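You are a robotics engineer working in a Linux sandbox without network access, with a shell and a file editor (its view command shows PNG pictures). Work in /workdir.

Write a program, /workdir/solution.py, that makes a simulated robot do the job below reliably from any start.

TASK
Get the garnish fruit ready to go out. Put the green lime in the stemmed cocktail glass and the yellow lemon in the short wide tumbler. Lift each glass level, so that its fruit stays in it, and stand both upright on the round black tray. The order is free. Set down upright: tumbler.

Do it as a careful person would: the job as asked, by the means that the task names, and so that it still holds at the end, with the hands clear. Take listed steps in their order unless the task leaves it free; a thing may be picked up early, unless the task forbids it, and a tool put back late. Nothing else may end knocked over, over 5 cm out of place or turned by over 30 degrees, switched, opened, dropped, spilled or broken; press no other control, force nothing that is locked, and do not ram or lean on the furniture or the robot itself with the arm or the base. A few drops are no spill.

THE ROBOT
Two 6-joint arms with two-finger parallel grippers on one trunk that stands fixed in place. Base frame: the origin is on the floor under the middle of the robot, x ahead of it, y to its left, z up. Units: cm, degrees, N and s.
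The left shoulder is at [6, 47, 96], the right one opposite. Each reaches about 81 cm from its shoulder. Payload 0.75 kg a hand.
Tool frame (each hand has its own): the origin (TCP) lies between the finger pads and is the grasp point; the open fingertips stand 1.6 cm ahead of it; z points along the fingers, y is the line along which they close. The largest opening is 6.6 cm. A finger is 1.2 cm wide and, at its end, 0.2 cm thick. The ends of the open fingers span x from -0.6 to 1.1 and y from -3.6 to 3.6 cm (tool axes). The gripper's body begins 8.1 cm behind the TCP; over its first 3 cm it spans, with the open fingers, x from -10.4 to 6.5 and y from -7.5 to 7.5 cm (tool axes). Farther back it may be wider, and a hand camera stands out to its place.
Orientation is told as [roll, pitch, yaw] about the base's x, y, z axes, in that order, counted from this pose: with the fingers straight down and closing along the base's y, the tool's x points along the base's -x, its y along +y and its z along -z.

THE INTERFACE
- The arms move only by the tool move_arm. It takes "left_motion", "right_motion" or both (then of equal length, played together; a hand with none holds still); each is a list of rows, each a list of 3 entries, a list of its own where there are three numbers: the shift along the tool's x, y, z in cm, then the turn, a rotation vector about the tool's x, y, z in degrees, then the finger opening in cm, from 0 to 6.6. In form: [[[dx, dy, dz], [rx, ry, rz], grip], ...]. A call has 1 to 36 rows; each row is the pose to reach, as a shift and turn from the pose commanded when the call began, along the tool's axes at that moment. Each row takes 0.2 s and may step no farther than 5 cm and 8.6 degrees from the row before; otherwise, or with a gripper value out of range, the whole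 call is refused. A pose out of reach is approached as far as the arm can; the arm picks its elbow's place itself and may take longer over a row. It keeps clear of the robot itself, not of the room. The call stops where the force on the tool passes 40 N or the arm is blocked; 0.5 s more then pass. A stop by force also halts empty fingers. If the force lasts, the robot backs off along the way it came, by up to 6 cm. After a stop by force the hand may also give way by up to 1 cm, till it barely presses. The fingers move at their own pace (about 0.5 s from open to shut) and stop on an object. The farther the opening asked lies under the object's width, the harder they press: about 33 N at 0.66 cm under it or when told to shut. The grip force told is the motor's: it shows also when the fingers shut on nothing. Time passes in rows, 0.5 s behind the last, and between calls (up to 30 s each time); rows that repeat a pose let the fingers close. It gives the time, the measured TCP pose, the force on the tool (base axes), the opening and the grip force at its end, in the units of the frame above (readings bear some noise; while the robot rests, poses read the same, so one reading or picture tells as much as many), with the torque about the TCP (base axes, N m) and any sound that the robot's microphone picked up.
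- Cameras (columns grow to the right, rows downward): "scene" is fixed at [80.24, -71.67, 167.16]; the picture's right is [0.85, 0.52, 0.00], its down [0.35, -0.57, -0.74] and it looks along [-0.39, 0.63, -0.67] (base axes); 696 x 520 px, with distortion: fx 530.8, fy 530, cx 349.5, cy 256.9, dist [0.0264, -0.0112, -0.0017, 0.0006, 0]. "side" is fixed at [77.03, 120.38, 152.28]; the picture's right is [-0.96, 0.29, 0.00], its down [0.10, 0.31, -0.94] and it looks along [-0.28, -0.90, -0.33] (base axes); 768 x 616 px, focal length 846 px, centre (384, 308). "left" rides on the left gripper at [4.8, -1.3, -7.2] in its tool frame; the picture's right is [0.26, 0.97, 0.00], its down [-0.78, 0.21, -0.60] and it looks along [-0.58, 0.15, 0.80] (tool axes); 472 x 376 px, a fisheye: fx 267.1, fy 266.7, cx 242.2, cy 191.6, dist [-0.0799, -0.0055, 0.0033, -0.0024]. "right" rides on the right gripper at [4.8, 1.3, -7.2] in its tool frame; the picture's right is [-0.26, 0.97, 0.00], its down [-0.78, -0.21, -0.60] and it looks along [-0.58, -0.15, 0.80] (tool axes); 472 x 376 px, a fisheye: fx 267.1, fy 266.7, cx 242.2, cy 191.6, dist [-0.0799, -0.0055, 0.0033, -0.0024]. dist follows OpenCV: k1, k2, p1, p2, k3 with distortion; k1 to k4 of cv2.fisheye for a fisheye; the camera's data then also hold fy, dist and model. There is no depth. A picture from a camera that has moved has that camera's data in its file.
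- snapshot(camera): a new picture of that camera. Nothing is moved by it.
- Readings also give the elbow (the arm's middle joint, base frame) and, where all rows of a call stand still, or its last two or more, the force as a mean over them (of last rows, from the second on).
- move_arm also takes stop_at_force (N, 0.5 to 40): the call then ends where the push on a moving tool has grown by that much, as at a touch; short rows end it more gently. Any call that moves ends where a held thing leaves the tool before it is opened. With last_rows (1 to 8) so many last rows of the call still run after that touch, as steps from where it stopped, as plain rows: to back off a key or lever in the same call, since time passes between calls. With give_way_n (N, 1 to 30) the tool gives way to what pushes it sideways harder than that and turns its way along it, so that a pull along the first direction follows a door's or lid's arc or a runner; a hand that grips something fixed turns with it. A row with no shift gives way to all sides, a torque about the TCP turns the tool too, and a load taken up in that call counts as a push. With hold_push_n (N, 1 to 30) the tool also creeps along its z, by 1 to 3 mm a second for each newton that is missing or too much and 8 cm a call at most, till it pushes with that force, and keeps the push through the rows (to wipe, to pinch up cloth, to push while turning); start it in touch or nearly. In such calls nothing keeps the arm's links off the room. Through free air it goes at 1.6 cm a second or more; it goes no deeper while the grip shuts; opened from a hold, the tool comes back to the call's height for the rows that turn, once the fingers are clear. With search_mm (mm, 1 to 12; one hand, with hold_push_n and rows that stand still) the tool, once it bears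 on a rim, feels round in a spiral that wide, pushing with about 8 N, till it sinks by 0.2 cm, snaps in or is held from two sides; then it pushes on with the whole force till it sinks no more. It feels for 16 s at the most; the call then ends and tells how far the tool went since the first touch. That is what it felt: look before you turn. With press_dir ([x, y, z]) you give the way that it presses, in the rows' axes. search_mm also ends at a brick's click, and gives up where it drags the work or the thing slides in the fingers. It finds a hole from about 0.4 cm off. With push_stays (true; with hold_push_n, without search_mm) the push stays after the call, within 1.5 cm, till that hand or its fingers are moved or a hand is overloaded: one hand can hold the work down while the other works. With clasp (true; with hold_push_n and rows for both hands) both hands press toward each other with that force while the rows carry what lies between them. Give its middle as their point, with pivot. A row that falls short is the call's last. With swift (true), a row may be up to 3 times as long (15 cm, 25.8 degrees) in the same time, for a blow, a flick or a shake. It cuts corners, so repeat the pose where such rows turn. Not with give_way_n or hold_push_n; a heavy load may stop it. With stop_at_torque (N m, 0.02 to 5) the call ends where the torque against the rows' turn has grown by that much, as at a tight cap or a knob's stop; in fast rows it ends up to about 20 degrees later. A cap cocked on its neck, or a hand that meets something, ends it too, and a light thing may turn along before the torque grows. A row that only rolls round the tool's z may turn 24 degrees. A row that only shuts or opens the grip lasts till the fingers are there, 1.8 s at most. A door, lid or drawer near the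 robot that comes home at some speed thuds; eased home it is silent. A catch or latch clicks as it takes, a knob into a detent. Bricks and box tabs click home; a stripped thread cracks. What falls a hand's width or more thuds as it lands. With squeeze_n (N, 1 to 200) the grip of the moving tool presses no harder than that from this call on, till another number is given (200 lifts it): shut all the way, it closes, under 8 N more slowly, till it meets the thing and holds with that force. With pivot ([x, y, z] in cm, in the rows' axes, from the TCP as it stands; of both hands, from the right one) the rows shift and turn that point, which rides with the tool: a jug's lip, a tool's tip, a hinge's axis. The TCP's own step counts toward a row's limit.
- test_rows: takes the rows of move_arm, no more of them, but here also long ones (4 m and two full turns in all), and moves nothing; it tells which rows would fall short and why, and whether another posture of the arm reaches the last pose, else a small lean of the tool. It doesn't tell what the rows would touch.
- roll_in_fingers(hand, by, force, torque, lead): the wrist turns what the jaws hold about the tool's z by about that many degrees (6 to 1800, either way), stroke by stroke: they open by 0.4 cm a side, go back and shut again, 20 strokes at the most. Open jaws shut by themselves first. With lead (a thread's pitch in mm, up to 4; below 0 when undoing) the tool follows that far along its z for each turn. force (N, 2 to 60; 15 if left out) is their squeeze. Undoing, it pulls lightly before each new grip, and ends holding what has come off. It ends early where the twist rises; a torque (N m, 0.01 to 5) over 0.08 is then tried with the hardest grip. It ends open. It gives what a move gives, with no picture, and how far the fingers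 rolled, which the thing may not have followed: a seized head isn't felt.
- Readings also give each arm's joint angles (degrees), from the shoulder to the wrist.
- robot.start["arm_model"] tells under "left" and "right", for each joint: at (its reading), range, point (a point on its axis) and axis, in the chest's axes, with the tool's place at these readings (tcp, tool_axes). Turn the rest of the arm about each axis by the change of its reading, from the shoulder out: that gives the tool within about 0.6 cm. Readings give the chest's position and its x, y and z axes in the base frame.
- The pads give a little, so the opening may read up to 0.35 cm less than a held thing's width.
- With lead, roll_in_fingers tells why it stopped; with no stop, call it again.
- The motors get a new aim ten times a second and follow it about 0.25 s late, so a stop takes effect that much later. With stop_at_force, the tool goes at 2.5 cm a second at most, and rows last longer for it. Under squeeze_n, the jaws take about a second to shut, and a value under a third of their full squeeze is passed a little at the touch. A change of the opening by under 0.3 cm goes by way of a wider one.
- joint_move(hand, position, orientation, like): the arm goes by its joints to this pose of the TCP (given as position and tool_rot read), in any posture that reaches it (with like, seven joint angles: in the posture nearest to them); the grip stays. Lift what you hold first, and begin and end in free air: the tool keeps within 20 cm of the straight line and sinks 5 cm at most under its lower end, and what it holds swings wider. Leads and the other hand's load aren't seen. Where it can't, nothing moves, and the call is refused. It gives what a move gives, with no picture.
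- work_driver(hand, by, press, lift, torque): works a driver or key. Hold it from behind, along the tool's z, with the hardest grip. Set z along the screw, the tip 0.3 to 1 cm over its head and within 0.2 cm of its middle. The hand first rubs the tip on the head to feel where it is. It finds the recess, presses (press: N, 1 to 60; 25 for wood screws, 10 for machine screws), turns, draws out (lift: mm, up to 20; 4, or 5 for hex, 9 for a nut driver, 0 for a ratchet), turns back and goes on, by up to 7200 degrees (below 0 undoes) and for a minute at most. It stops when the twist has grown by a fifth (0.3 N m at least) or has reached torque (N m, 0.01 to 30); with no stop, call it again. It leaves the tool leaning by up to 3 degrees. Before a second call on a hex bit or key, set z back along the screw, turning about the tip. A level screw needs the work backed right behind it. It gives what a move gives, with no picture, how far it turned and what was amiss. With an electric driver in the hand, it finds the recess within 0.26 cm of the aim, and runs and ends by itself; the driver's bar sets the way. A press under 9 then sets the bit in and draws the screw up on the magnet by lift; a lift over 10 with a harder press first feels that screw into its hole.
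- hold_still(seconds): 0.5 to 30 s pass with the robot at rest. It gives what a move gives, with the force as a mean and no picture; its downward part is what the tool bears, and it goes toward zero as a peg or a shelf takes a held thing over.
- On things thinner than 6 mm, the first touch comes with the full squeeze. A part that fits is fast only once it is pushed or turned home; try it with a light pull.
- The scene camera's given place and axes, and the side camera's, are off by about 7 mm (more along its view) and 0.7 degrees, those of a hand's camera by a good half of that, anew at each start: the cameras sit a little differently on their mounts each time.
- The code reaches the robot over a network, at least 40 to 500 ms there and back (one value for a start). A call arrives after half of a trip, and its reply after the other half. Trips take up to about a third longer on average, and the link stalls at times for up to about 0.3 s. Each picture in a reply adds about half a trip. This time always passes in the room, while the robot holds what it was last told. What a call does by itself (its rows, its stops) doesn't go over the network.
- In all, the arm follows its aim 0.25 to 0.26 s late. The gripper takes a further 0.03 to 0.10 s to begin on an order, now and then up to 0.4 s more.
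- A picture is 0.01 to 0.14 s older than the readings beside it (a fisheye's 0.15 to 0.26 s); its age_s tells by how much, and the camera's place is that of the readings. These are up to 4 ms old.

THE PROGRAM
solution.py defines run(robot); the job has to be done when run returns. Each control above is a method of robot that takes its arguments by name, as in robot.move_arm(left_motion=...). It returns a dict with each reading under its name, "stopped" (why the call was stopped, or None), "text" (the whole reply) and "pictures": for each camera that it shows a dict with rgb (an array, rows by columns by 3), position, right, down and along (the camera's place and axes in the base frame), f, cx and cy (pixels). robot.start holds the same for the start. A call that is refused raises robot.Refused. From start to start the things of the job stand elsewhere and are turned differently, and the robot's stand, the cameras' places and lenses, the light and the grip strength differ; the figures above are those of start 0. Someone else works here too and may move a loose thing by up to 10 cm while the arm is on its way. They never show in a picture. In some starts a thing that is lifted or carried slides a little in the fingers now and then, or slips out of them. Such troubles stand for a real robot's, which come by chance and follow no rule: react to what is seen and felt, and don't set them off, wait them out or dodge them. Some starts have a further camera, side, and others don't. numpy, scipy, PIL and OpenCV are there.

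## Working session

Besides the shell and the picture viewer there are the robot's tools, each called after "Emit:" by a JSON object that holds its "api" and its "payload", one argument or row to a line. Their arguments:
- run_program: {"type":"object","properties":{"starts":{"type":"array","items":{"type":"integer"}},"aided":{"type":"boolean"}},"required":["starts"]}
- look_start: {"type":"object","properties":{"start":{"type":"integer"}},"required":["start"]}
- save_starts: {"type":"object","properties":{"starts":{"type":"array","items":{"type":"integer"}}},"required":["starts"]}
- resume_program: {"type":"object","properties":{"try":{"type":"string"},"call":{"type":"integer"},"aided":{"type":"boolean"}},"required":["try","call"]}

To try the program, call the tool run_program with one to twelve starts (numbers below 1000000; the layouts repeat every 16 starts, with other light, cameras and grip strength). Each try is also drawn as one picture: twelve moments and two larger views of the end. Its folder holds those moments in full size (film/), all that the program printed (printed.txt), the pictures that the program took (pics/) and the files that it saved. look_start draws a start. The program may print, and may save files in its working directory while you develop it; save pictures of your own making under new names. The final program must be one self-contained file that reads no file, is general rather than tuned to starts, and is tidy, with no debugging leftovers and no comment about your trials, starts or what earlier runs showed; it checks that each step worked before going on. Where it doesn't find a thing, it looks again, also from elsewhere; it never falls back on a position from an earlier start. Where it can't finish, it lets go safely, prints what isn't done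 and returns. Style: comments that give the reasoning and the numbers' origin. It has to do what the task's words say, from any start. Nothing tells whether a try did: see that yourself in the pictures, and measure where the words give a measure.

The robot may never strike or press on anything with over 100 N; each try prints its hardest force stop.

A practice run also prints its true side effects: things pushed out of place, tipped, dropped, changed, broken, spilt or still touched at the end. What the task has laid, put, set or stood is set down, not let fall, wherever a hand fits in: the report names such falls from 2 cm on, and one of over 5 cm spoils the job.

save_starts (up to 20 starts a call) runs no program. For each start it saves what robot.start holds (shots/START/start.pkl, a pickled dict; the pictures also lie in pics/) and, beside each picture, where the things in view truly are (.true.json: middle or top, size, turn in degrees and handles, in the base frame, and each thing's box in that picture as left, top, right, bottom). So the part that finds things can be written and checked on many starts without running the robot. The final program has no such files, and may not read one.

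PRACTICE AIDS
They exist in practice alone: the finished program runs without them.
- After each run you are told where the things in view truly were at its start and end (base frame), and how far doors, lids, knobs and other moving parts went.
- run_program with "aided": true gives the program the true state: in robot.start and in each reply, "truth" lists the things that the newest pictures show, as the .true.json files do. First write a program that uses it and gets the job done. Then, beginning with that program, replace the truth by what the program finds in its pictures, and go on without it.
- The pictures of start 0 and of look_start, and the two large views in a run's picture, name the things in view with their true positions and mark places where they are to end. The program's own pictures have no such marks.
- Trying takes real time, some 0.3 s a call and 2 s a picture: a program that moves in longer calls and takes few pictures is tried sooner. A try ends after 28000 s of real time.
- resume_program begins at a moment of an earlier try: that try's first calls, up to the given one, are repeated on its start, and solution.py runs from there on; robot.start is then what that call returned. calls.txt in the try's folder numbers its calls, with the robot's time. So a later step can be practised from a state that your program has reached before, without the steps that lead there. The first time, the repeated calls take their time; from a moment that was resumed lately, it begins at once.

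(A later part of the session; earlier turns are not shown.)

```bash
cd /workdir && cat mk.sh && wc -l src/*.py && cat src/p4_job.py
```

```text
#!/bin/bash
cd /workdir; cat src/p1_head.py src/p2_vision.py src/p3_hand.py src/p4_job.py > solution.py
[ -n "$1" ] && cat src/dev.py >> solution.py
[ -n "$2" ] && cat src/$2.py >> solution.py
python -c "import ast;ast.parse(open('solution.py').read())"; awk 'length>100{print FILENAME": "FNR}' src/p?_*.py; wc -l solution.py
    49 src/base0.py
    78 src/dev.py
    23 src/e1.py
    72 src/e2.py
    67 src/e3.py
    32 src/e4.py
    31 src/inj.py
    10 src/inj2.py
    30 src/inj3.py
    13 src/kin.py
   102 src/p1_head.py
   440 src/p2_vision.py
   319 src/p3_hand.py
   585 src/p4_job.py
   106 src/vis0.py
    29 src/x0.py
    22 src/x1.py
    12 src/x2.py
    25 src/x3.py
  2045 total


# ---------------------------------------------------------------------------- the bar

WORK_RADIUS = 52.0  # the job's things stand this near the tray; farther off are the bar's own
REACH = 75.0  # from the shoulder, as seen from above
ELBOW_ROOM = 15.0  # half the gripper's width and a glass's radius, with 2 cm to spare
TRAY_SCATTER = 0.7  # two sightings of a tray that has not moved differ by less


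def fit_offsets(hands, views, tray):
    """The tray's place and each hand's joint offsets that fit all views of the tray at once."""
    def unpack(state):
        middle = tray + [2 * state[0], 2 * state[1], 0]  # the scene camera is good to some 2 cm
        offsets = dict(zip(hands, state[2:12].reshape(2, 5) * JOINT_SPREAD))
        # What the offsets leave over, anew in each view: a shift and a turn.
        slacks = state[12:].reshape(-1, 6) * [0.3, 0.3, 0.3, 0.4, 0.4, 0.4]
        return middle, offsets, slacks

    def errors(state):
        middle, offsets, slacks = unpack(state)
        parts = [state]
        for (hand, joints, picture, rays), slack in zip(views, slacks):
            eye, axes = picture.turned(turn_of(misalignment(joints, offsets[hand])) + slack[3:])
            misfit = tray_misfit(picture, rays, eye + slack[:3] - middle, axes)
            parts.append(0.5 * misfit)  # neighbouring points err alike, so each counts for less
        return np.concatenate(parts)

    return unpack(least_squares(errors, np.zeros(12 + 6 * len(views)), max_nfev=30).x)[:2]


class Bar:
    """The hands, the fixed cameras and what is known of the things on the counter."""

    def __init__(self, robot):
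        self.robot = robot
        self.hands = [Hand(robot, side) for side in ("left", "right")]
        self.cameras = [name for name in ("scene", "side") if name in robot.start["pictures"]]
        self.shifts = dict.fromkeys(self.cameras, 0.0)  # make up for the cameras' mounts
        self.tray = None
        self.places = {}  # where each glass was last seen

    def overview(self, camera="scene"):
        picture = Picture(self.robot.snapshot(camera=camera)["pictures"][camera])
        picture.eye = picture.pivot = picture.eye + self.shifts[camera]
        return picture

    def sight_tray(self, near, radius):
        """The tray's place, from the first fixed camera that shows it."""
        for _ in range(2):
            for camera in self.cameras:
                with suppress(Setback):
                    return find_tray(self.overview(camera), near, radius)
            self.clear_hands()  # an arm may be in the way
        raise Setback("the tray is not to be seen")

    def calibrate(self):
        """Look at the level tray in three wrist postures a hand, to learn how the hands point."""
        self.clear_hands()
        seen = self.sight_tray(np.array([50, 0, COUNTER]), 30)  # all that both arms reach
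        views = []
        for hand in self.hands:
            towards = direction(hand.bearing(seen))
            beside = [min(seen[0], 42), seen[1] + 28 * hand.outward]
            for point in (at_height(hand.shoulder + 32 * towards, COUNTER + 29),
                          at_height(beside, COUNTER + 23), hand.home.point):
                tilt = np.degrees(np.arctan2(apart(seen, point), point[2] - COUNTER)) - 20
                hand.travel(Pose(point, tool_axes(heading(seen - point), tilt)))
                picture = hand.look()
                views.append((hand, hand.joints, picture, trace_tray(picture, seen)))
        if apart(self.sight_tray(seen, FARTHEST_MOVE), seen) > TRAY_SCATTER:
            raise Setback("the tray moved meanwhile")
        self.tray, offsets = fit_offsets(self.hands, views, seen)
        for hand in self.hands:
            hand.offsets = offsets[hand]
        for camera in self.cameras:
            with suppress(Setback):
                self.shifts[camera] = self.tray - find_tray(self.overview(camera), self.tray, 5)
        return True

    def clear_hands(self):
        """Take the empty hands back to where they began."""
        for hand in self.hands:
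            if not hand.holding and np.linalg.norm(hand.pose.point - hand.home.point) > 3:
                hand.travel(hand.home)
        return True

    def follow_tray(self):
        """See whether the tray has moved; what stands on it has gone along."""
        shift = self.sight_tray(self.tray, FARTHEST_MOVE) - self.tray
        if apart(shift, 0) > TRAY_SCATTER:
            for glass, place in self.places.items():
                self.places[glass] = place + shift * self.on_tray(place)
            self.tray = self.tray + shift

    def on_tray(self, place):
        return apart(place, self.tray) < TRAY_RADIUS - 4.5  # a whole foot within the rim

    def ground(self, place):
        return at_height(place, COUNTER + TRAY_FLOOR * self.on_tray(place))

    def obstacles(self, but=None):
        """The counter, the tray's rim and the glasses, as upright cylinders."""
        cylinders = [(0, 0, 1000, 0, COUNTER)]
        cylinders += [(x, y, 0.4, 0, z)
                      for x, y, z in self.tray + circle(TRAY_RADIUS - 0.3, TRAY_HEIGHT, 90)]
        for glass, (x, y, z) in self.places.items():
            if glass is not but:
                cylinders += [(x, y, r, z + bottom, z + top) for r, bottom, top in glass.solid]
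        return np.array(cylinders, float)

    def spot_for(self, hand, glass):
        """A place well inside the tray's rim, near this hand and apart from the other glass."""
        spots = self.tray + circle(8.5, TRAY_FLOOR, 72)  # 5 cm between the foot and the rim
        cost = apart(spots, hand.shoulder) - 0.5 * hand.outward * spots[:, 1]
        for other, place in self.places.items():
            if other is not glass:
                cost += 20 * np.maximum(0, ELBOW_ROOM - apart(spots, place))
        return spots[cost.argmin()]


# ---------------------------------------------------------------------------- the job

FRUIT_SQUEEZE = 15  # N: over ten times a fruit's weight, and too little to bruise it
FULL_SQUEEZE = 200  # lifts the limit: a glass hangs to one side of the pinch and twists it
PAD = 0.8  # the pads' middle lies this far ahead of the TCP
BITE = 2.7  # pinching a glass, the fingertips reach this far below its rim
LEG = 5.0  # a glass is carried this far between looks

# Where a thing is put in a hand camera's view (tool axes): the fingers leave the top free.
AHEAD = np.array([-0.2, 0.05, 0.98])
BESIDE_FRUIT = np.array([-0.1, 0.53, 0.84])


class Serving:
    """One fruit, its glass and the hand that is nearest to them.

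    A subclass names fruit and glass, and gives:
    grip_behind: how far behind its middle the fruit is gripped.
    pick_tilts: the tilts of the fingers for that, the best first.
    release: between which heights of its middle the fruit is let go in the glass.
    let_go: how wide the fingers have room to open on the filled glass's wall.
    slant(axes): how ill a turn of the hand suits putting the fruit in, in degrees.
    """

    def __init__(self, bar):
        self.bar = bar
        self.hand = None
        self.lying = None  # the last sighting of the fruit outside the glass
        self.held = None  # the same in the fingers, in the tool frame
        self.filled = self.done = False
        self.side = 1  # which wall is pinched: 1 for the one away from the robot's middle

    def advance(self):
        """Look, and do the next step that is missing; tells whether none was."""
        if self.hand is None:
            place = self.find_fruit().middle
            self.hand = min(self.bar.hands, key=lambda hand: apart(hand.shoulder, place))
        self.bar.follow_tray()
        self.hand.opening = WIDE_OPEN
        picture, foot = self.find_glass(self.full_view)
        self.filled = bool(self.fruit.shows_at(picture, foot + self.glass.seat * UP))
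        if self.filled and self.bar.on_tray(foot):
            return True
        if not self.filled:
            try:
                self.fill()
                return False
            except NoWay:  # if the fruit has rolled against the glass, the glass goes first
                if self.bar.on_tray(foot) or apart(self.lying.middle, foot) > ELBOW_ROOM:
                    raise
        self.serve()
        return False

    def still_stands(self):
        """Whether the scene camera shows peel where the fruit was left, on the tray."""
        self.bar.follow_tray()
        picture = self.bar.overview()
        seat = self.bar.places[self.glass] + circle(0.7, self.glass.seat, 8)
        return sample(picture.coloured().astype(np.float32), *picture.project(seat).T).min() > 0.5

    # ------------------------------------------------------------------------ looking

    def viewpoint(self, hand, target, sight, lowest=COUNTER):
        """A pose, no lower than lowest, that has the target at sight from the hand's camera."""
        options = []
        for tilt in range(-10, 61, 5):
            pose = hand.facing(target, tool_axes(hand.bearing(target), tilt), sight)
            rise = max(0, lowest - pose.point[2])
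            options.append((abs(tilt - 25) / 20 + rise / 2, shifted(pose, rise * UP)))
        return hand.choose(options, lambda pose: [pose], self.bar.obstacles())

    def full_view(self, foot):
        """A pose from which the empty hand sees the whole glass."""
        return self.viewpoint(self.hand, foot + self.glass.height / 2 * UP, 25 * AHEAD)

    def sight_glass(self, picture, expected):
        """The glass's foot as the hand's picture shows it, or None."""
        def favour(places):  # small beside a true match of 0.3 to 0.8: it only tips the balance
            evidence = 0.08 * (apart(places, expected) < 2)
            if self.filled:
                evidence += 0.1 * self.fruit.shows_at(picture, places + self.glass.seat * UP)
            return evidence

        match, foot = self.glass.locate(picture, self.bar.ground(expected), favour)
        if match < self.glass.least_match:
            return None
        self.bar.places[self.glass] = self.bar.ground(foot)
        return foot

    def likely_places(self):
        """Where the glass was last seen, then where the scene camera shows something like it."""
        last = self.bar.places.get(self.glass)
        if last is not None:
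            yield last
        places = grid(self.bar.tray, WORK_RADIUS, 0.5).reshape(-1, 1, 3)
        places = places[(apart(places, self.bar.tray) < WORK_RADIUS)
                        & (apart(places, self.hand.shoulder) < REACH)
                        & (places[..., 0] > self.bar.tray[0] - 30)][:, None]  # on the counter
        matches = self.glass.matches(self.bar.overview(), places)
        if last is not None:
            matches += 0.3 * (apart(places, last) < FARTHEST_MOVE) - (apart(places, last) < 3)
        for _ in range(6):
            guess = places[matches.argmax(), 0]
            yield self.bar.ground(guess)
            matches[apart(places, guess) < 7] = -1

    def find_glass(self, viewing):
        """Take close looks from viewing(place) till one shows the glass where it is aimed."""
        for guess in self.likely_places():
            for _ in range(3):
                self.hand.travel(viewing(guess), STEADY if self.hand.holding else BRISK)
                picture = self.hand.look()
                foot = self.sight_glass(picture, guess)
                if foot is None:
                    break
                if apart(foot, guess) < 2.5:
                    return picture, foot
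                guess = self.bar.ground(foot)
        raise Setback(f"the {self.glass.name} is not to be seen")

    def seems_moved(self, foot):
        """Whether the scene camera shows the glass elsewhere than at this place."""
        places = grid(self.bar.ground(foot), FARTHEST_MOVE, 0.5)
        matches = self.glass.matches(self.bar.overview(), places)
        here = apart(places, foot) < 2.5
        return matches[~here].max() > max(0.22, matches[here].max())  # chance edges give up to 0.2

    def close_in(self, viewing, hovering):
        """Find the glass, come down just over its rim and see that it is still there.

        From that near the hand may see too little of it; then the scene camera is asked.
        Gives the last picture and the foot's place.
        """
        for again in range(3):
            before = self.bar.places[self.glass]
            picture, foot = self.find_glass(viewing)
            stayed = apart(foot, before) < 1.5
            if stayed:  # two sightings are better than one
                foot = (foot + before) / 2
            pose = hovering(picture, foot)
            if self.hand.height < pose.point[2] + 1:
                self.hand.move(shifted(self.hand.pose, (pose.point[2] + 3 - self.hand.height) * UP))
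            self.hand.move(shifted(pose, 3 * UP))
            self.hand.move(pose, GENTLE, within=0.3)
            picture = self.hand.look()
            seen = self.sight_glass(picture, foot)
            if seen is not None and apart(seen, foot) < 1.5:
                return picture, (seen + foot) / 2
            if again and stayed or seen is None and not self.seems_moved(foot):
                return picture, foot
            self.bar.places[self.glass] = self.bar.ground(foot)  # the better view is to decide
        raise Setback(f"the {self.glass.name} does not stand still")

    def fruit_views(self):
        """Pictures that may show the fruit, the ones that cost least first."""
        hands = [self.hand] if self.hand else self.bar.hands
        if self.hand:
            yield self.hand.look()
            yield self.bar.overview()
        self.bar.clear_hands()
        yield from map(self.bar.overview, self.bar.cameras)
        for hand in hands:
            for x, y in ((-8, 28), (10, 28), (2, 44), (24, 30), (0, 8)):  # cover the hand's side
                target = self.bar.tray + [x, y * hand.outward, 0]
                hand.travel(self.viewpoint(hand, target, 34 * AHEAD))
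                yield hand.look()
            self.bar.clear_hands()

    def find_fruit(self):
        for picture in self.fruit_views():
            for seen in self.fruit.lying(picture):
                # Farther out are other yellow and green things: only a close fit counts there.
                if apart(seen.middle, self.bar.tray) < WORK_RADIUS or seen.misfit < 0.05:
                    middle = self.bar.ground(seen.middle) + self.fruit.radius * UP
                    self.lying = seen._replace(middle=middle)
                    return self.lying
        raise Setback(f"the {self.fruit.name} is not to be seen")

    # ------------------------------------------------------------------------ the fruit

    def fruit_grasp(self, yaw, tilt, lean):
        """Fingers across the fruit, tilted along its axis, which points roughly towards yaw."""
        yaw += wrap(2 * (heading(self.lying.axis) - yaw)) / 2
        axes = turn(lean * direction(yaw)) @ tool_axes(yaw, tilt)
        return backed(Pose(self.lying.middle + self.grip_behind * direction(yaw), axes), PAD)

    def reach_fruit(self, wary):
        """Close in by stages, looking at each; tells whether all stayed as it was.

        wary: whether the scene camera is asked about the glass, which may get in the hand's way.
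        """
        def poses_for(way):
            grasp = self.fruit_grasp(*way)
            return ([backed(grasp, distance) for distance in (0, 3.5, 7, 14)]
                    + [shifted(grasp, rise * UP) for rise in (4, 8)])

        hand, planned = self.hand, self.lying
        options = [(abs(tilt - self.pick_tilts[0]) / 10 + abs(lean) / 8,
                    (heading(planned.axis) + flip, tilt, lean))
                   for flip, tilt, lean in product((0, 180), self.pick_tilts, range(-24, 25, 8))]
        way = hand.choose(options, poses_for, self.bar.obstacles())
        hand.travel(backed(self.fruit_grasp(*way), 14))
        for distance in (7, 3.5, 0):
            aim, seen = hand.aim, self.find_fruit()
            if (hand.aim is not aim or apart(seen.middle, planned.middle) > 1.5
                    or abs(seen.axis @ planned.axis) < np.cos(np.radians(20))):
                return False
            if wary and self.seems_moved(self.bar.places[self.glass]):
                self.find_glass(self.full_view)
                return False
            hand.move(backed(self.fruit_grasp(*way), distance), within=0.25 + distance / 8)
        return True

    def check_hold(self, picture):
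        """See how the fruit sits in the fingers now: it may have slid."""
        if self.hand.width < self.fruit.radius:
            raise Setback(f"the {self.fruit.name} has slipped out")
        point, axes = self.hand.pose
        middle, axis, _ = self.held
        seen = self.fruit.around(picture, point + axes @ middle, axes @ axis, 15)
        if seen:
            self.held = Sighting((seen.middle - point) @ axes, seen.axis @ axes, seen.misfit)

    def holding_over(self, foot, height):
        """The pose that holds the fruit's middle at that height over the glass's foot."""
        def pose_for(axes, height):
            return Pose(foot + height * UP - axes @ self.held.middle, axes)

        options = []
        for swing, tilt in product(range(-30, 31, 10), range(15, 76, 3)):
            axes = tool_axes(self.hand.bearing(foot) + swing, tilt)
            change = np.linalg.norm(turn_of(axes.T @ self.hand.pose.axes))
            options.append((self.slant(axes) / 10 + abs(swing) / 60 + change / 50, axes))
        heights = (self.release[0], self.glass.height + self.fruit.half_length + 4)
        axes = self.hand.choose(options, lambda axes: [pose_for(axes, h) for h in heights],
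                                self.bar.obstacles(but=self.glass))
        return pose_for(axes, height)

    def insert(self):
        """Lower the held fruit into the glass till it, or the fingers, come to rest."""
        hand, glass = self.hand, self.glass
        over = glass.height + self.fruit.half_length + 0.8  # its tip just clears the rim

        def viewing(foot):
            return self.viewpoint(hand, foot + glass.height / 2 * UP,
                                  (14 + glass.height) * BESIDE_FRUIT, foot[2] + over + 2)

        def hovering(picture, foot):
            self.check_hold(picture)
            return self.holding_over(foot, over)

        pose = hovering(*self.close_in(viewing, hovering))
        hand.move(pose, GENTLE, within=0.25, sag=hand.sag)
        first, last = (pose.point[2] - over + height for height in self.release)
        hand.move(Pose(at_height(pose.point, first), pose.axes), GENTLE)
        hand.lower_to_touch(last)
        if hand.height > first + 1:
            raise Setback(f"the {self.fruit.name} does not go into the {glass.name}")
        hand.open(hand.width + 0.8)  # any wider and the fingers would push the glass
        self.filled = True
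        hand.move(shifted(hand.pose, 7 * UP), GENTLE)

    def lay_back(self, grasp):
        """If the fruit is still in the fingers, lay it down where it was picked up."""
        if self.hand.holding:
            self.hand.travel(shifted(grasp, 1.5 * UP), STEADY)
            self.hand.lower_to_touch(grasp.point[2])
            self.hand.open(WIDE_OPEN)
        return True

    def fill(self):
        """Pick the fruit up and put it in the glass."""
        hand, fruit = self.hand, self.fruit
        if self.held:  # it has been handled since it was seen
            self.find_fruit()
        # The arm may hide the glass from the scene camera, so its alarms are not heeded for ever.
        if not any(self.reach_fruit(wary=again < 3) for again in range(6)):
            raise Setback(f"the {fruit.name} does not lie still")
        grasp = hand.pose
        self.held = Sighting((self.lying.middle - grasp.point) @ grasp.axes * [1, 0, 1],
                             self.lying.axis @ grasp.axes, 0)  # the fingers centre it
        try:
            if not 1.5 * fruit.radius < hand.grip(FRUIT_SQUEEZE) < 2.4 * fruit.radius:
                hand.open(WIDE_OPEN)
                raise Setback(f"the fingers missed the {fruit.name}")
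            self.insert()
        finally:
            persist(lambda: self.lay_back(grasp), 3)

    # ------------------------------------------------------------------------ the glass

    def wall_grasp(self, foot, way, out=0.0):
        """The glass's wall between the fingertips, or the hand drawn out along the wall.

        way: the hand's swing off the arm's line, its tilt, and the glass's side (1 is left).
        """
        (swing, tilt, side), (radius, lean) = way, self.glass.pinch
        yaw = self.hand.bearing(foot) + swing
        leaning = turn(-lean * side * direction(yaw))
        axes = leaning @ tool_axes(yaw, tilt)
        wall = foot + radius * direction(yaw + 90 * side) + (self.glass.height - BITE / 2) * UP
        behind_tips = BITE / 2 / np.cos(np.radians(tilt))
        return Pose(wall + axes @ [-0.4, 0, behind_tips - 1.6] + out * leaning @ UP, axes)

    def way_for(self, foot):
        """The steepest way to pinch the glass that reaches both its place and the tray."""
        hand, spot = self.hand, self.bar.spot_for(self.hand, self.glass)
        options = [(abs(swing) / 30 + (tilt - 15) / 8 + 2 * (side != self.side * hand.outward),
                    (swing, tilt, side))
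                   for swing, tilt, side in product((-30, 0, 30), range(15, 56, 4), (-1, 1))]
        return hand.choose(options, lambda way: [self.wall_grasp(place, way, out)
                                                 for place in (foot, spot) for out in (0, 7)],
                           self.bar.obstacles(but=self.glass))

    def serve(self):
        """Pinch the glass's wall, carry it to the tray and let go."""
        hand, glass = self.hand, self.glass

        def viewing(foot):
            axes = self.wall_grasp(foot, self.way_for(foot)).axes
            return hand.facing(foot + 0.65 * glass.height * UP, axes, (10 + glass.height) * AHEAD)

        def hovering(_, foot):
            hand.opening = 2.4  # a centimetre to spare on either side of the wall
            return self.wall_grasp(foot, self.way_for(foot), BITE + 1.3)

        _, foot = self.close_in(viewing, hovering)
        way = self.way_for(foot)
        grasp = self.wall_grasp(foot, way)
        self.side = -self.side  # should this fail, the fruit may be leaning on that wall
        try:
            hand.move(self.wall_grasp(foot, way, BITE - 1), GENTLE, within=0.3)
            hand.open(1.0)  # close along the wall, the inner finger slips past the fruit
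            hand.move(grasp, GENTLE, sag=hand.sag)
            if hand.height > grasp.point[2] + 1:
                raise Setback(f"the finger does not get past the {self.fruit.name}")
            if not 0.15 < hand.grip(FULL_SQUEEZE) < 1.4:  # on a curved wall they stop at about 0.5
                raise Setback(f"the fingers missed the wall of the {glass.name}")
            Load(self, way).deliver()
        finally:
            hand.open(self.let_go)
            hand.move(shifted(hand.pose, self.wall_grasp(foot, way, 7).point - grasp.point), GENTLE)


class Load:
    """A glass that has just been pinched, on its way to the tray."""

    def __init__(self, serving, way):
        self.serving, self.way = serving, way
        self.bar, self.hand, self.glass = serving.bar, serving.hand, serving.glass
        self.place = self.bar.places.pop(self.glass)
        point, axes = self.hand.pose
        self.seat = (self.place + self.glass.seat * UP - point) @ axes  # in the tool frame
        self.hang = self.first_hang = point[2] - self.place[2]  # of the foot below the TCP
        self.first_depth = self.fruit_depth() if serving.filled else None
        # The foot clears the tray's rim, or the fruit if that lies about, and has not far to fall.
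        self.level = COUNTER + 1.5 + (TRAY_HEIGHT if serving.filled else 2 * serving.fruit.radius)

    def fruit_depth(self):
        """How far the fruit lies below the hand's camera, or None.

        The glass distorts its size, so this goes by the slope of the line of sight.
        """
        point, axes = self.hand.pose
        picture, seat = self.hand.look(), point + axes @ self.seat
        seen = self.serving.fruit.around(picture, seat, UP, 40)
        if seen is None:
            return None
        sight = seen.middle - picture.eye
        return -sight[2] * apart(seat, picture.eye) / apart(sight, 0)

    def follow_slide(self):
        depth = self.fruit_depth()
        if None not in (depth, self.first_depth):
            self.hang = self.first_hang + np.clip(depth - self.first_depth, 0, BITE)

    def hold_over(self, place, height, speed=GENTLE, within=None):
        """Hold the glass level, with its foot at this height over the place."""
        point, axes = self.serving.wall_grasp(place, self.way)
        self.hand.move(Pose(at_height(point, height + self.hang), axes), speed, within,
                       sag=max(0, self.hand.sag))
        self.place = place
        if not self.hand.holding:
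            raise Setback(f"the {self.glass.name} has slipped out")

    def stand_down(self):
        ground = self.bar.ground(self.place)[2]
        self.hold_over(self.place, ground + 1)
        self.hand.lower_to_touch(ground + self.first_hang - 1.5)

    def cross(self):
        """Go by short legs, as the glass may slide down and the tray may be moved."""
        for _ in range(20):
            if self.hand.height - self.hang < self.level - 0.6:
                self.hold_over(self.place, self.level, within=0.5)
            else:
                self.bar.follow_tray()
                rest = self.bar.spot_for(self.hand, self.glass) - self.place
                if apart(rest, 0) < 1.5:
                    return
                leg = rest / np.ceil(apart(rest, 0) / LEG)
                self.hold_over(self.place + leg, self.level, STEADY)
            self.follow_slide()
        raise Setback(f"the {self.glass.name} does not get to the tray")

    def deliver(self):
        """Stand the glass on the tray; failing that, back where it was."""
        origin = self.place
        try:
            for _ in range(3):
                self.cross()
                self.stand_down()
                self.bar.follow_tray()
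                if self.bar.on_tray(self.place):
                    return
            raise Setback("the tray does not stand still")
        except Setback:
            if self.hand.holding:
                with suppress(Setback):
                    for place in (self.place, origin):
                        self.hold_over(place, self.level + 0.5, STEADY, within=0.6)
                self.stand_down()
            raise
        finally:
            self.bar.places[self.glass] = self.bar.ground(self.place)


class LemonInTumbler(Serving):
    fruit, glass = LEMON, TUMBLER
    # Gripped at a slant, camera uppermost, the lemon stands on end once the hand tilts forward.
    # Held behind its middle, it is more than half inside when the fingers meet the rim.
    grip_behind, pick_tilts = 1.2, (-40, -45, -35, -50, -30, -25, -20)
    release = (TUMBLER.height + 0.3, 6.0)
    let_go = 1.2

    def slant(self, axes):
        """By how much the lemon is off the vertical."""
        return np.degrees(np.arccos(min(1, abs(axes[2] @ self.held.axis))))


class LimeInCocktailGlass(Serving):
    fruit, glass = LIME, COCKTAIL_GLASS
    grip_behind, pick_tilts = 0.0, (0, 15, -15, 30, -30)
    release = (COCKTAIL_GLASS.seat + 1.6, COCKTAIL_GLASS.seat + 0.4)
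    let_go = 1.8

    def slant(self, axes):
        """By how much the fingers are off the vertical: the steeper, the deeper they fit in."""
        return np.degrees(np.arccos(-axes[2, 2]))


def run(robot):
    bar = Bar(robot)
    # The tall glass goes last: it tips more easily, and no hand has to work beside it then.
    servings = [LemonInTumbler(bar), LimeInCocktailGlass(bar)]
    if persist(bar.calibrate, 3):
        for serving in 2 * servings:  # the second round checks the first, and makes up for it
            if not (serving.done and persist(serving.still_stands, 1)):
                serving.done = persist(serving.advance, 7)
                persist(bar.clear_hands, 3)
    for serving in servings:
        verdict, stands = ("Done", "stands") if serving.done else ("Not done", "does not stand")
        print(f"{verdict}: the {serving.glass.name} {stands} on the tray "
              f"with the {serving.fruit.name} in it.")
```

```bash
cd /workdir; cat ev.py
```

```text
"""events in logs: things that moved while not held, tilts, lowest carry clearance, falls"""
import re,sys,glob,numpy as np
np.set_printoptions(suppress=True,precision=1)
for d in sorted(glob.glob('/workdir/runs/'+sys.argv[1])):
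    T={}; out=[]; tcp=None; w=6.6; pw=6.6; tilt={}; clr={}; hi={}; rel={}; where=''
    for l in open(d+'/log.txt'):
        m=re.match(r'\s*(\d+)\s+([\d.]+) ([lr]) (\S*) .*?\[([^]]*)\] e .* w ([\d.]+)',l)
        if m: tcp=np.array(m[5].split(),float); pw=w; w=float(m[6]); where=m[4]
        new={n:np.array(eval(v)) for n,v in re.findall(r'(lemo|lime|tumb|cock|roun)(\[[^]]*\])',l)}
        for n,v in new.items():
            if n in T:
                dv=v-T[n]; g=n in('tumb','cock'); held=(.15<w<.9 if g else 3.5<w<5.7 and abs(w-pw)<.5) and np.linalg.norm(tcp-v[:3])<(10.5 if g else 4.5) and n!='roun'
                ing=n in('lemo','lime') and np.linalg.norm((T[n]-T['tumb' if n=='lemo' else 'cock'])[:2])<2 and 'open' not in l
                if g: tilt[n]=max(tilt.get(n,0),v[3])
                if held:
                    r=np.linalg.norm(tcp-v[:3])
                    if n in rel and abs(r-rel[n])>.6: out.append('%s %s slid %.1f'%(l.split()[0],n,r-rel[n]))
                    rel[n]=r
                    if g:
                        z=v[2]-(4.6 if n=='tumb' else 7)-90; hi[n]=max(hi.get(n,0),z)
                        if 13<np.linalg.norm((v-T['roun'])[:2])<23: clr[n]=min(clr.get(n,9),z-2.45)
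                else:
                    rel.pop(n,0)
                    if np.linalg.norm(dv[:3])>1 and not ing: out.append('%s %s %s%s'%(l.split()[0],where.split('/')[-1],n,dv[:3]))
        T.update(new)
    print(d[14:],'tilt',*['%d'%v for v in tilt.values()],'clear',*['%.1f'%v for v in clr.values()],'high',*['%.1f'%v for v in hi.values()],'|',' | '.join(out[:14]))
```

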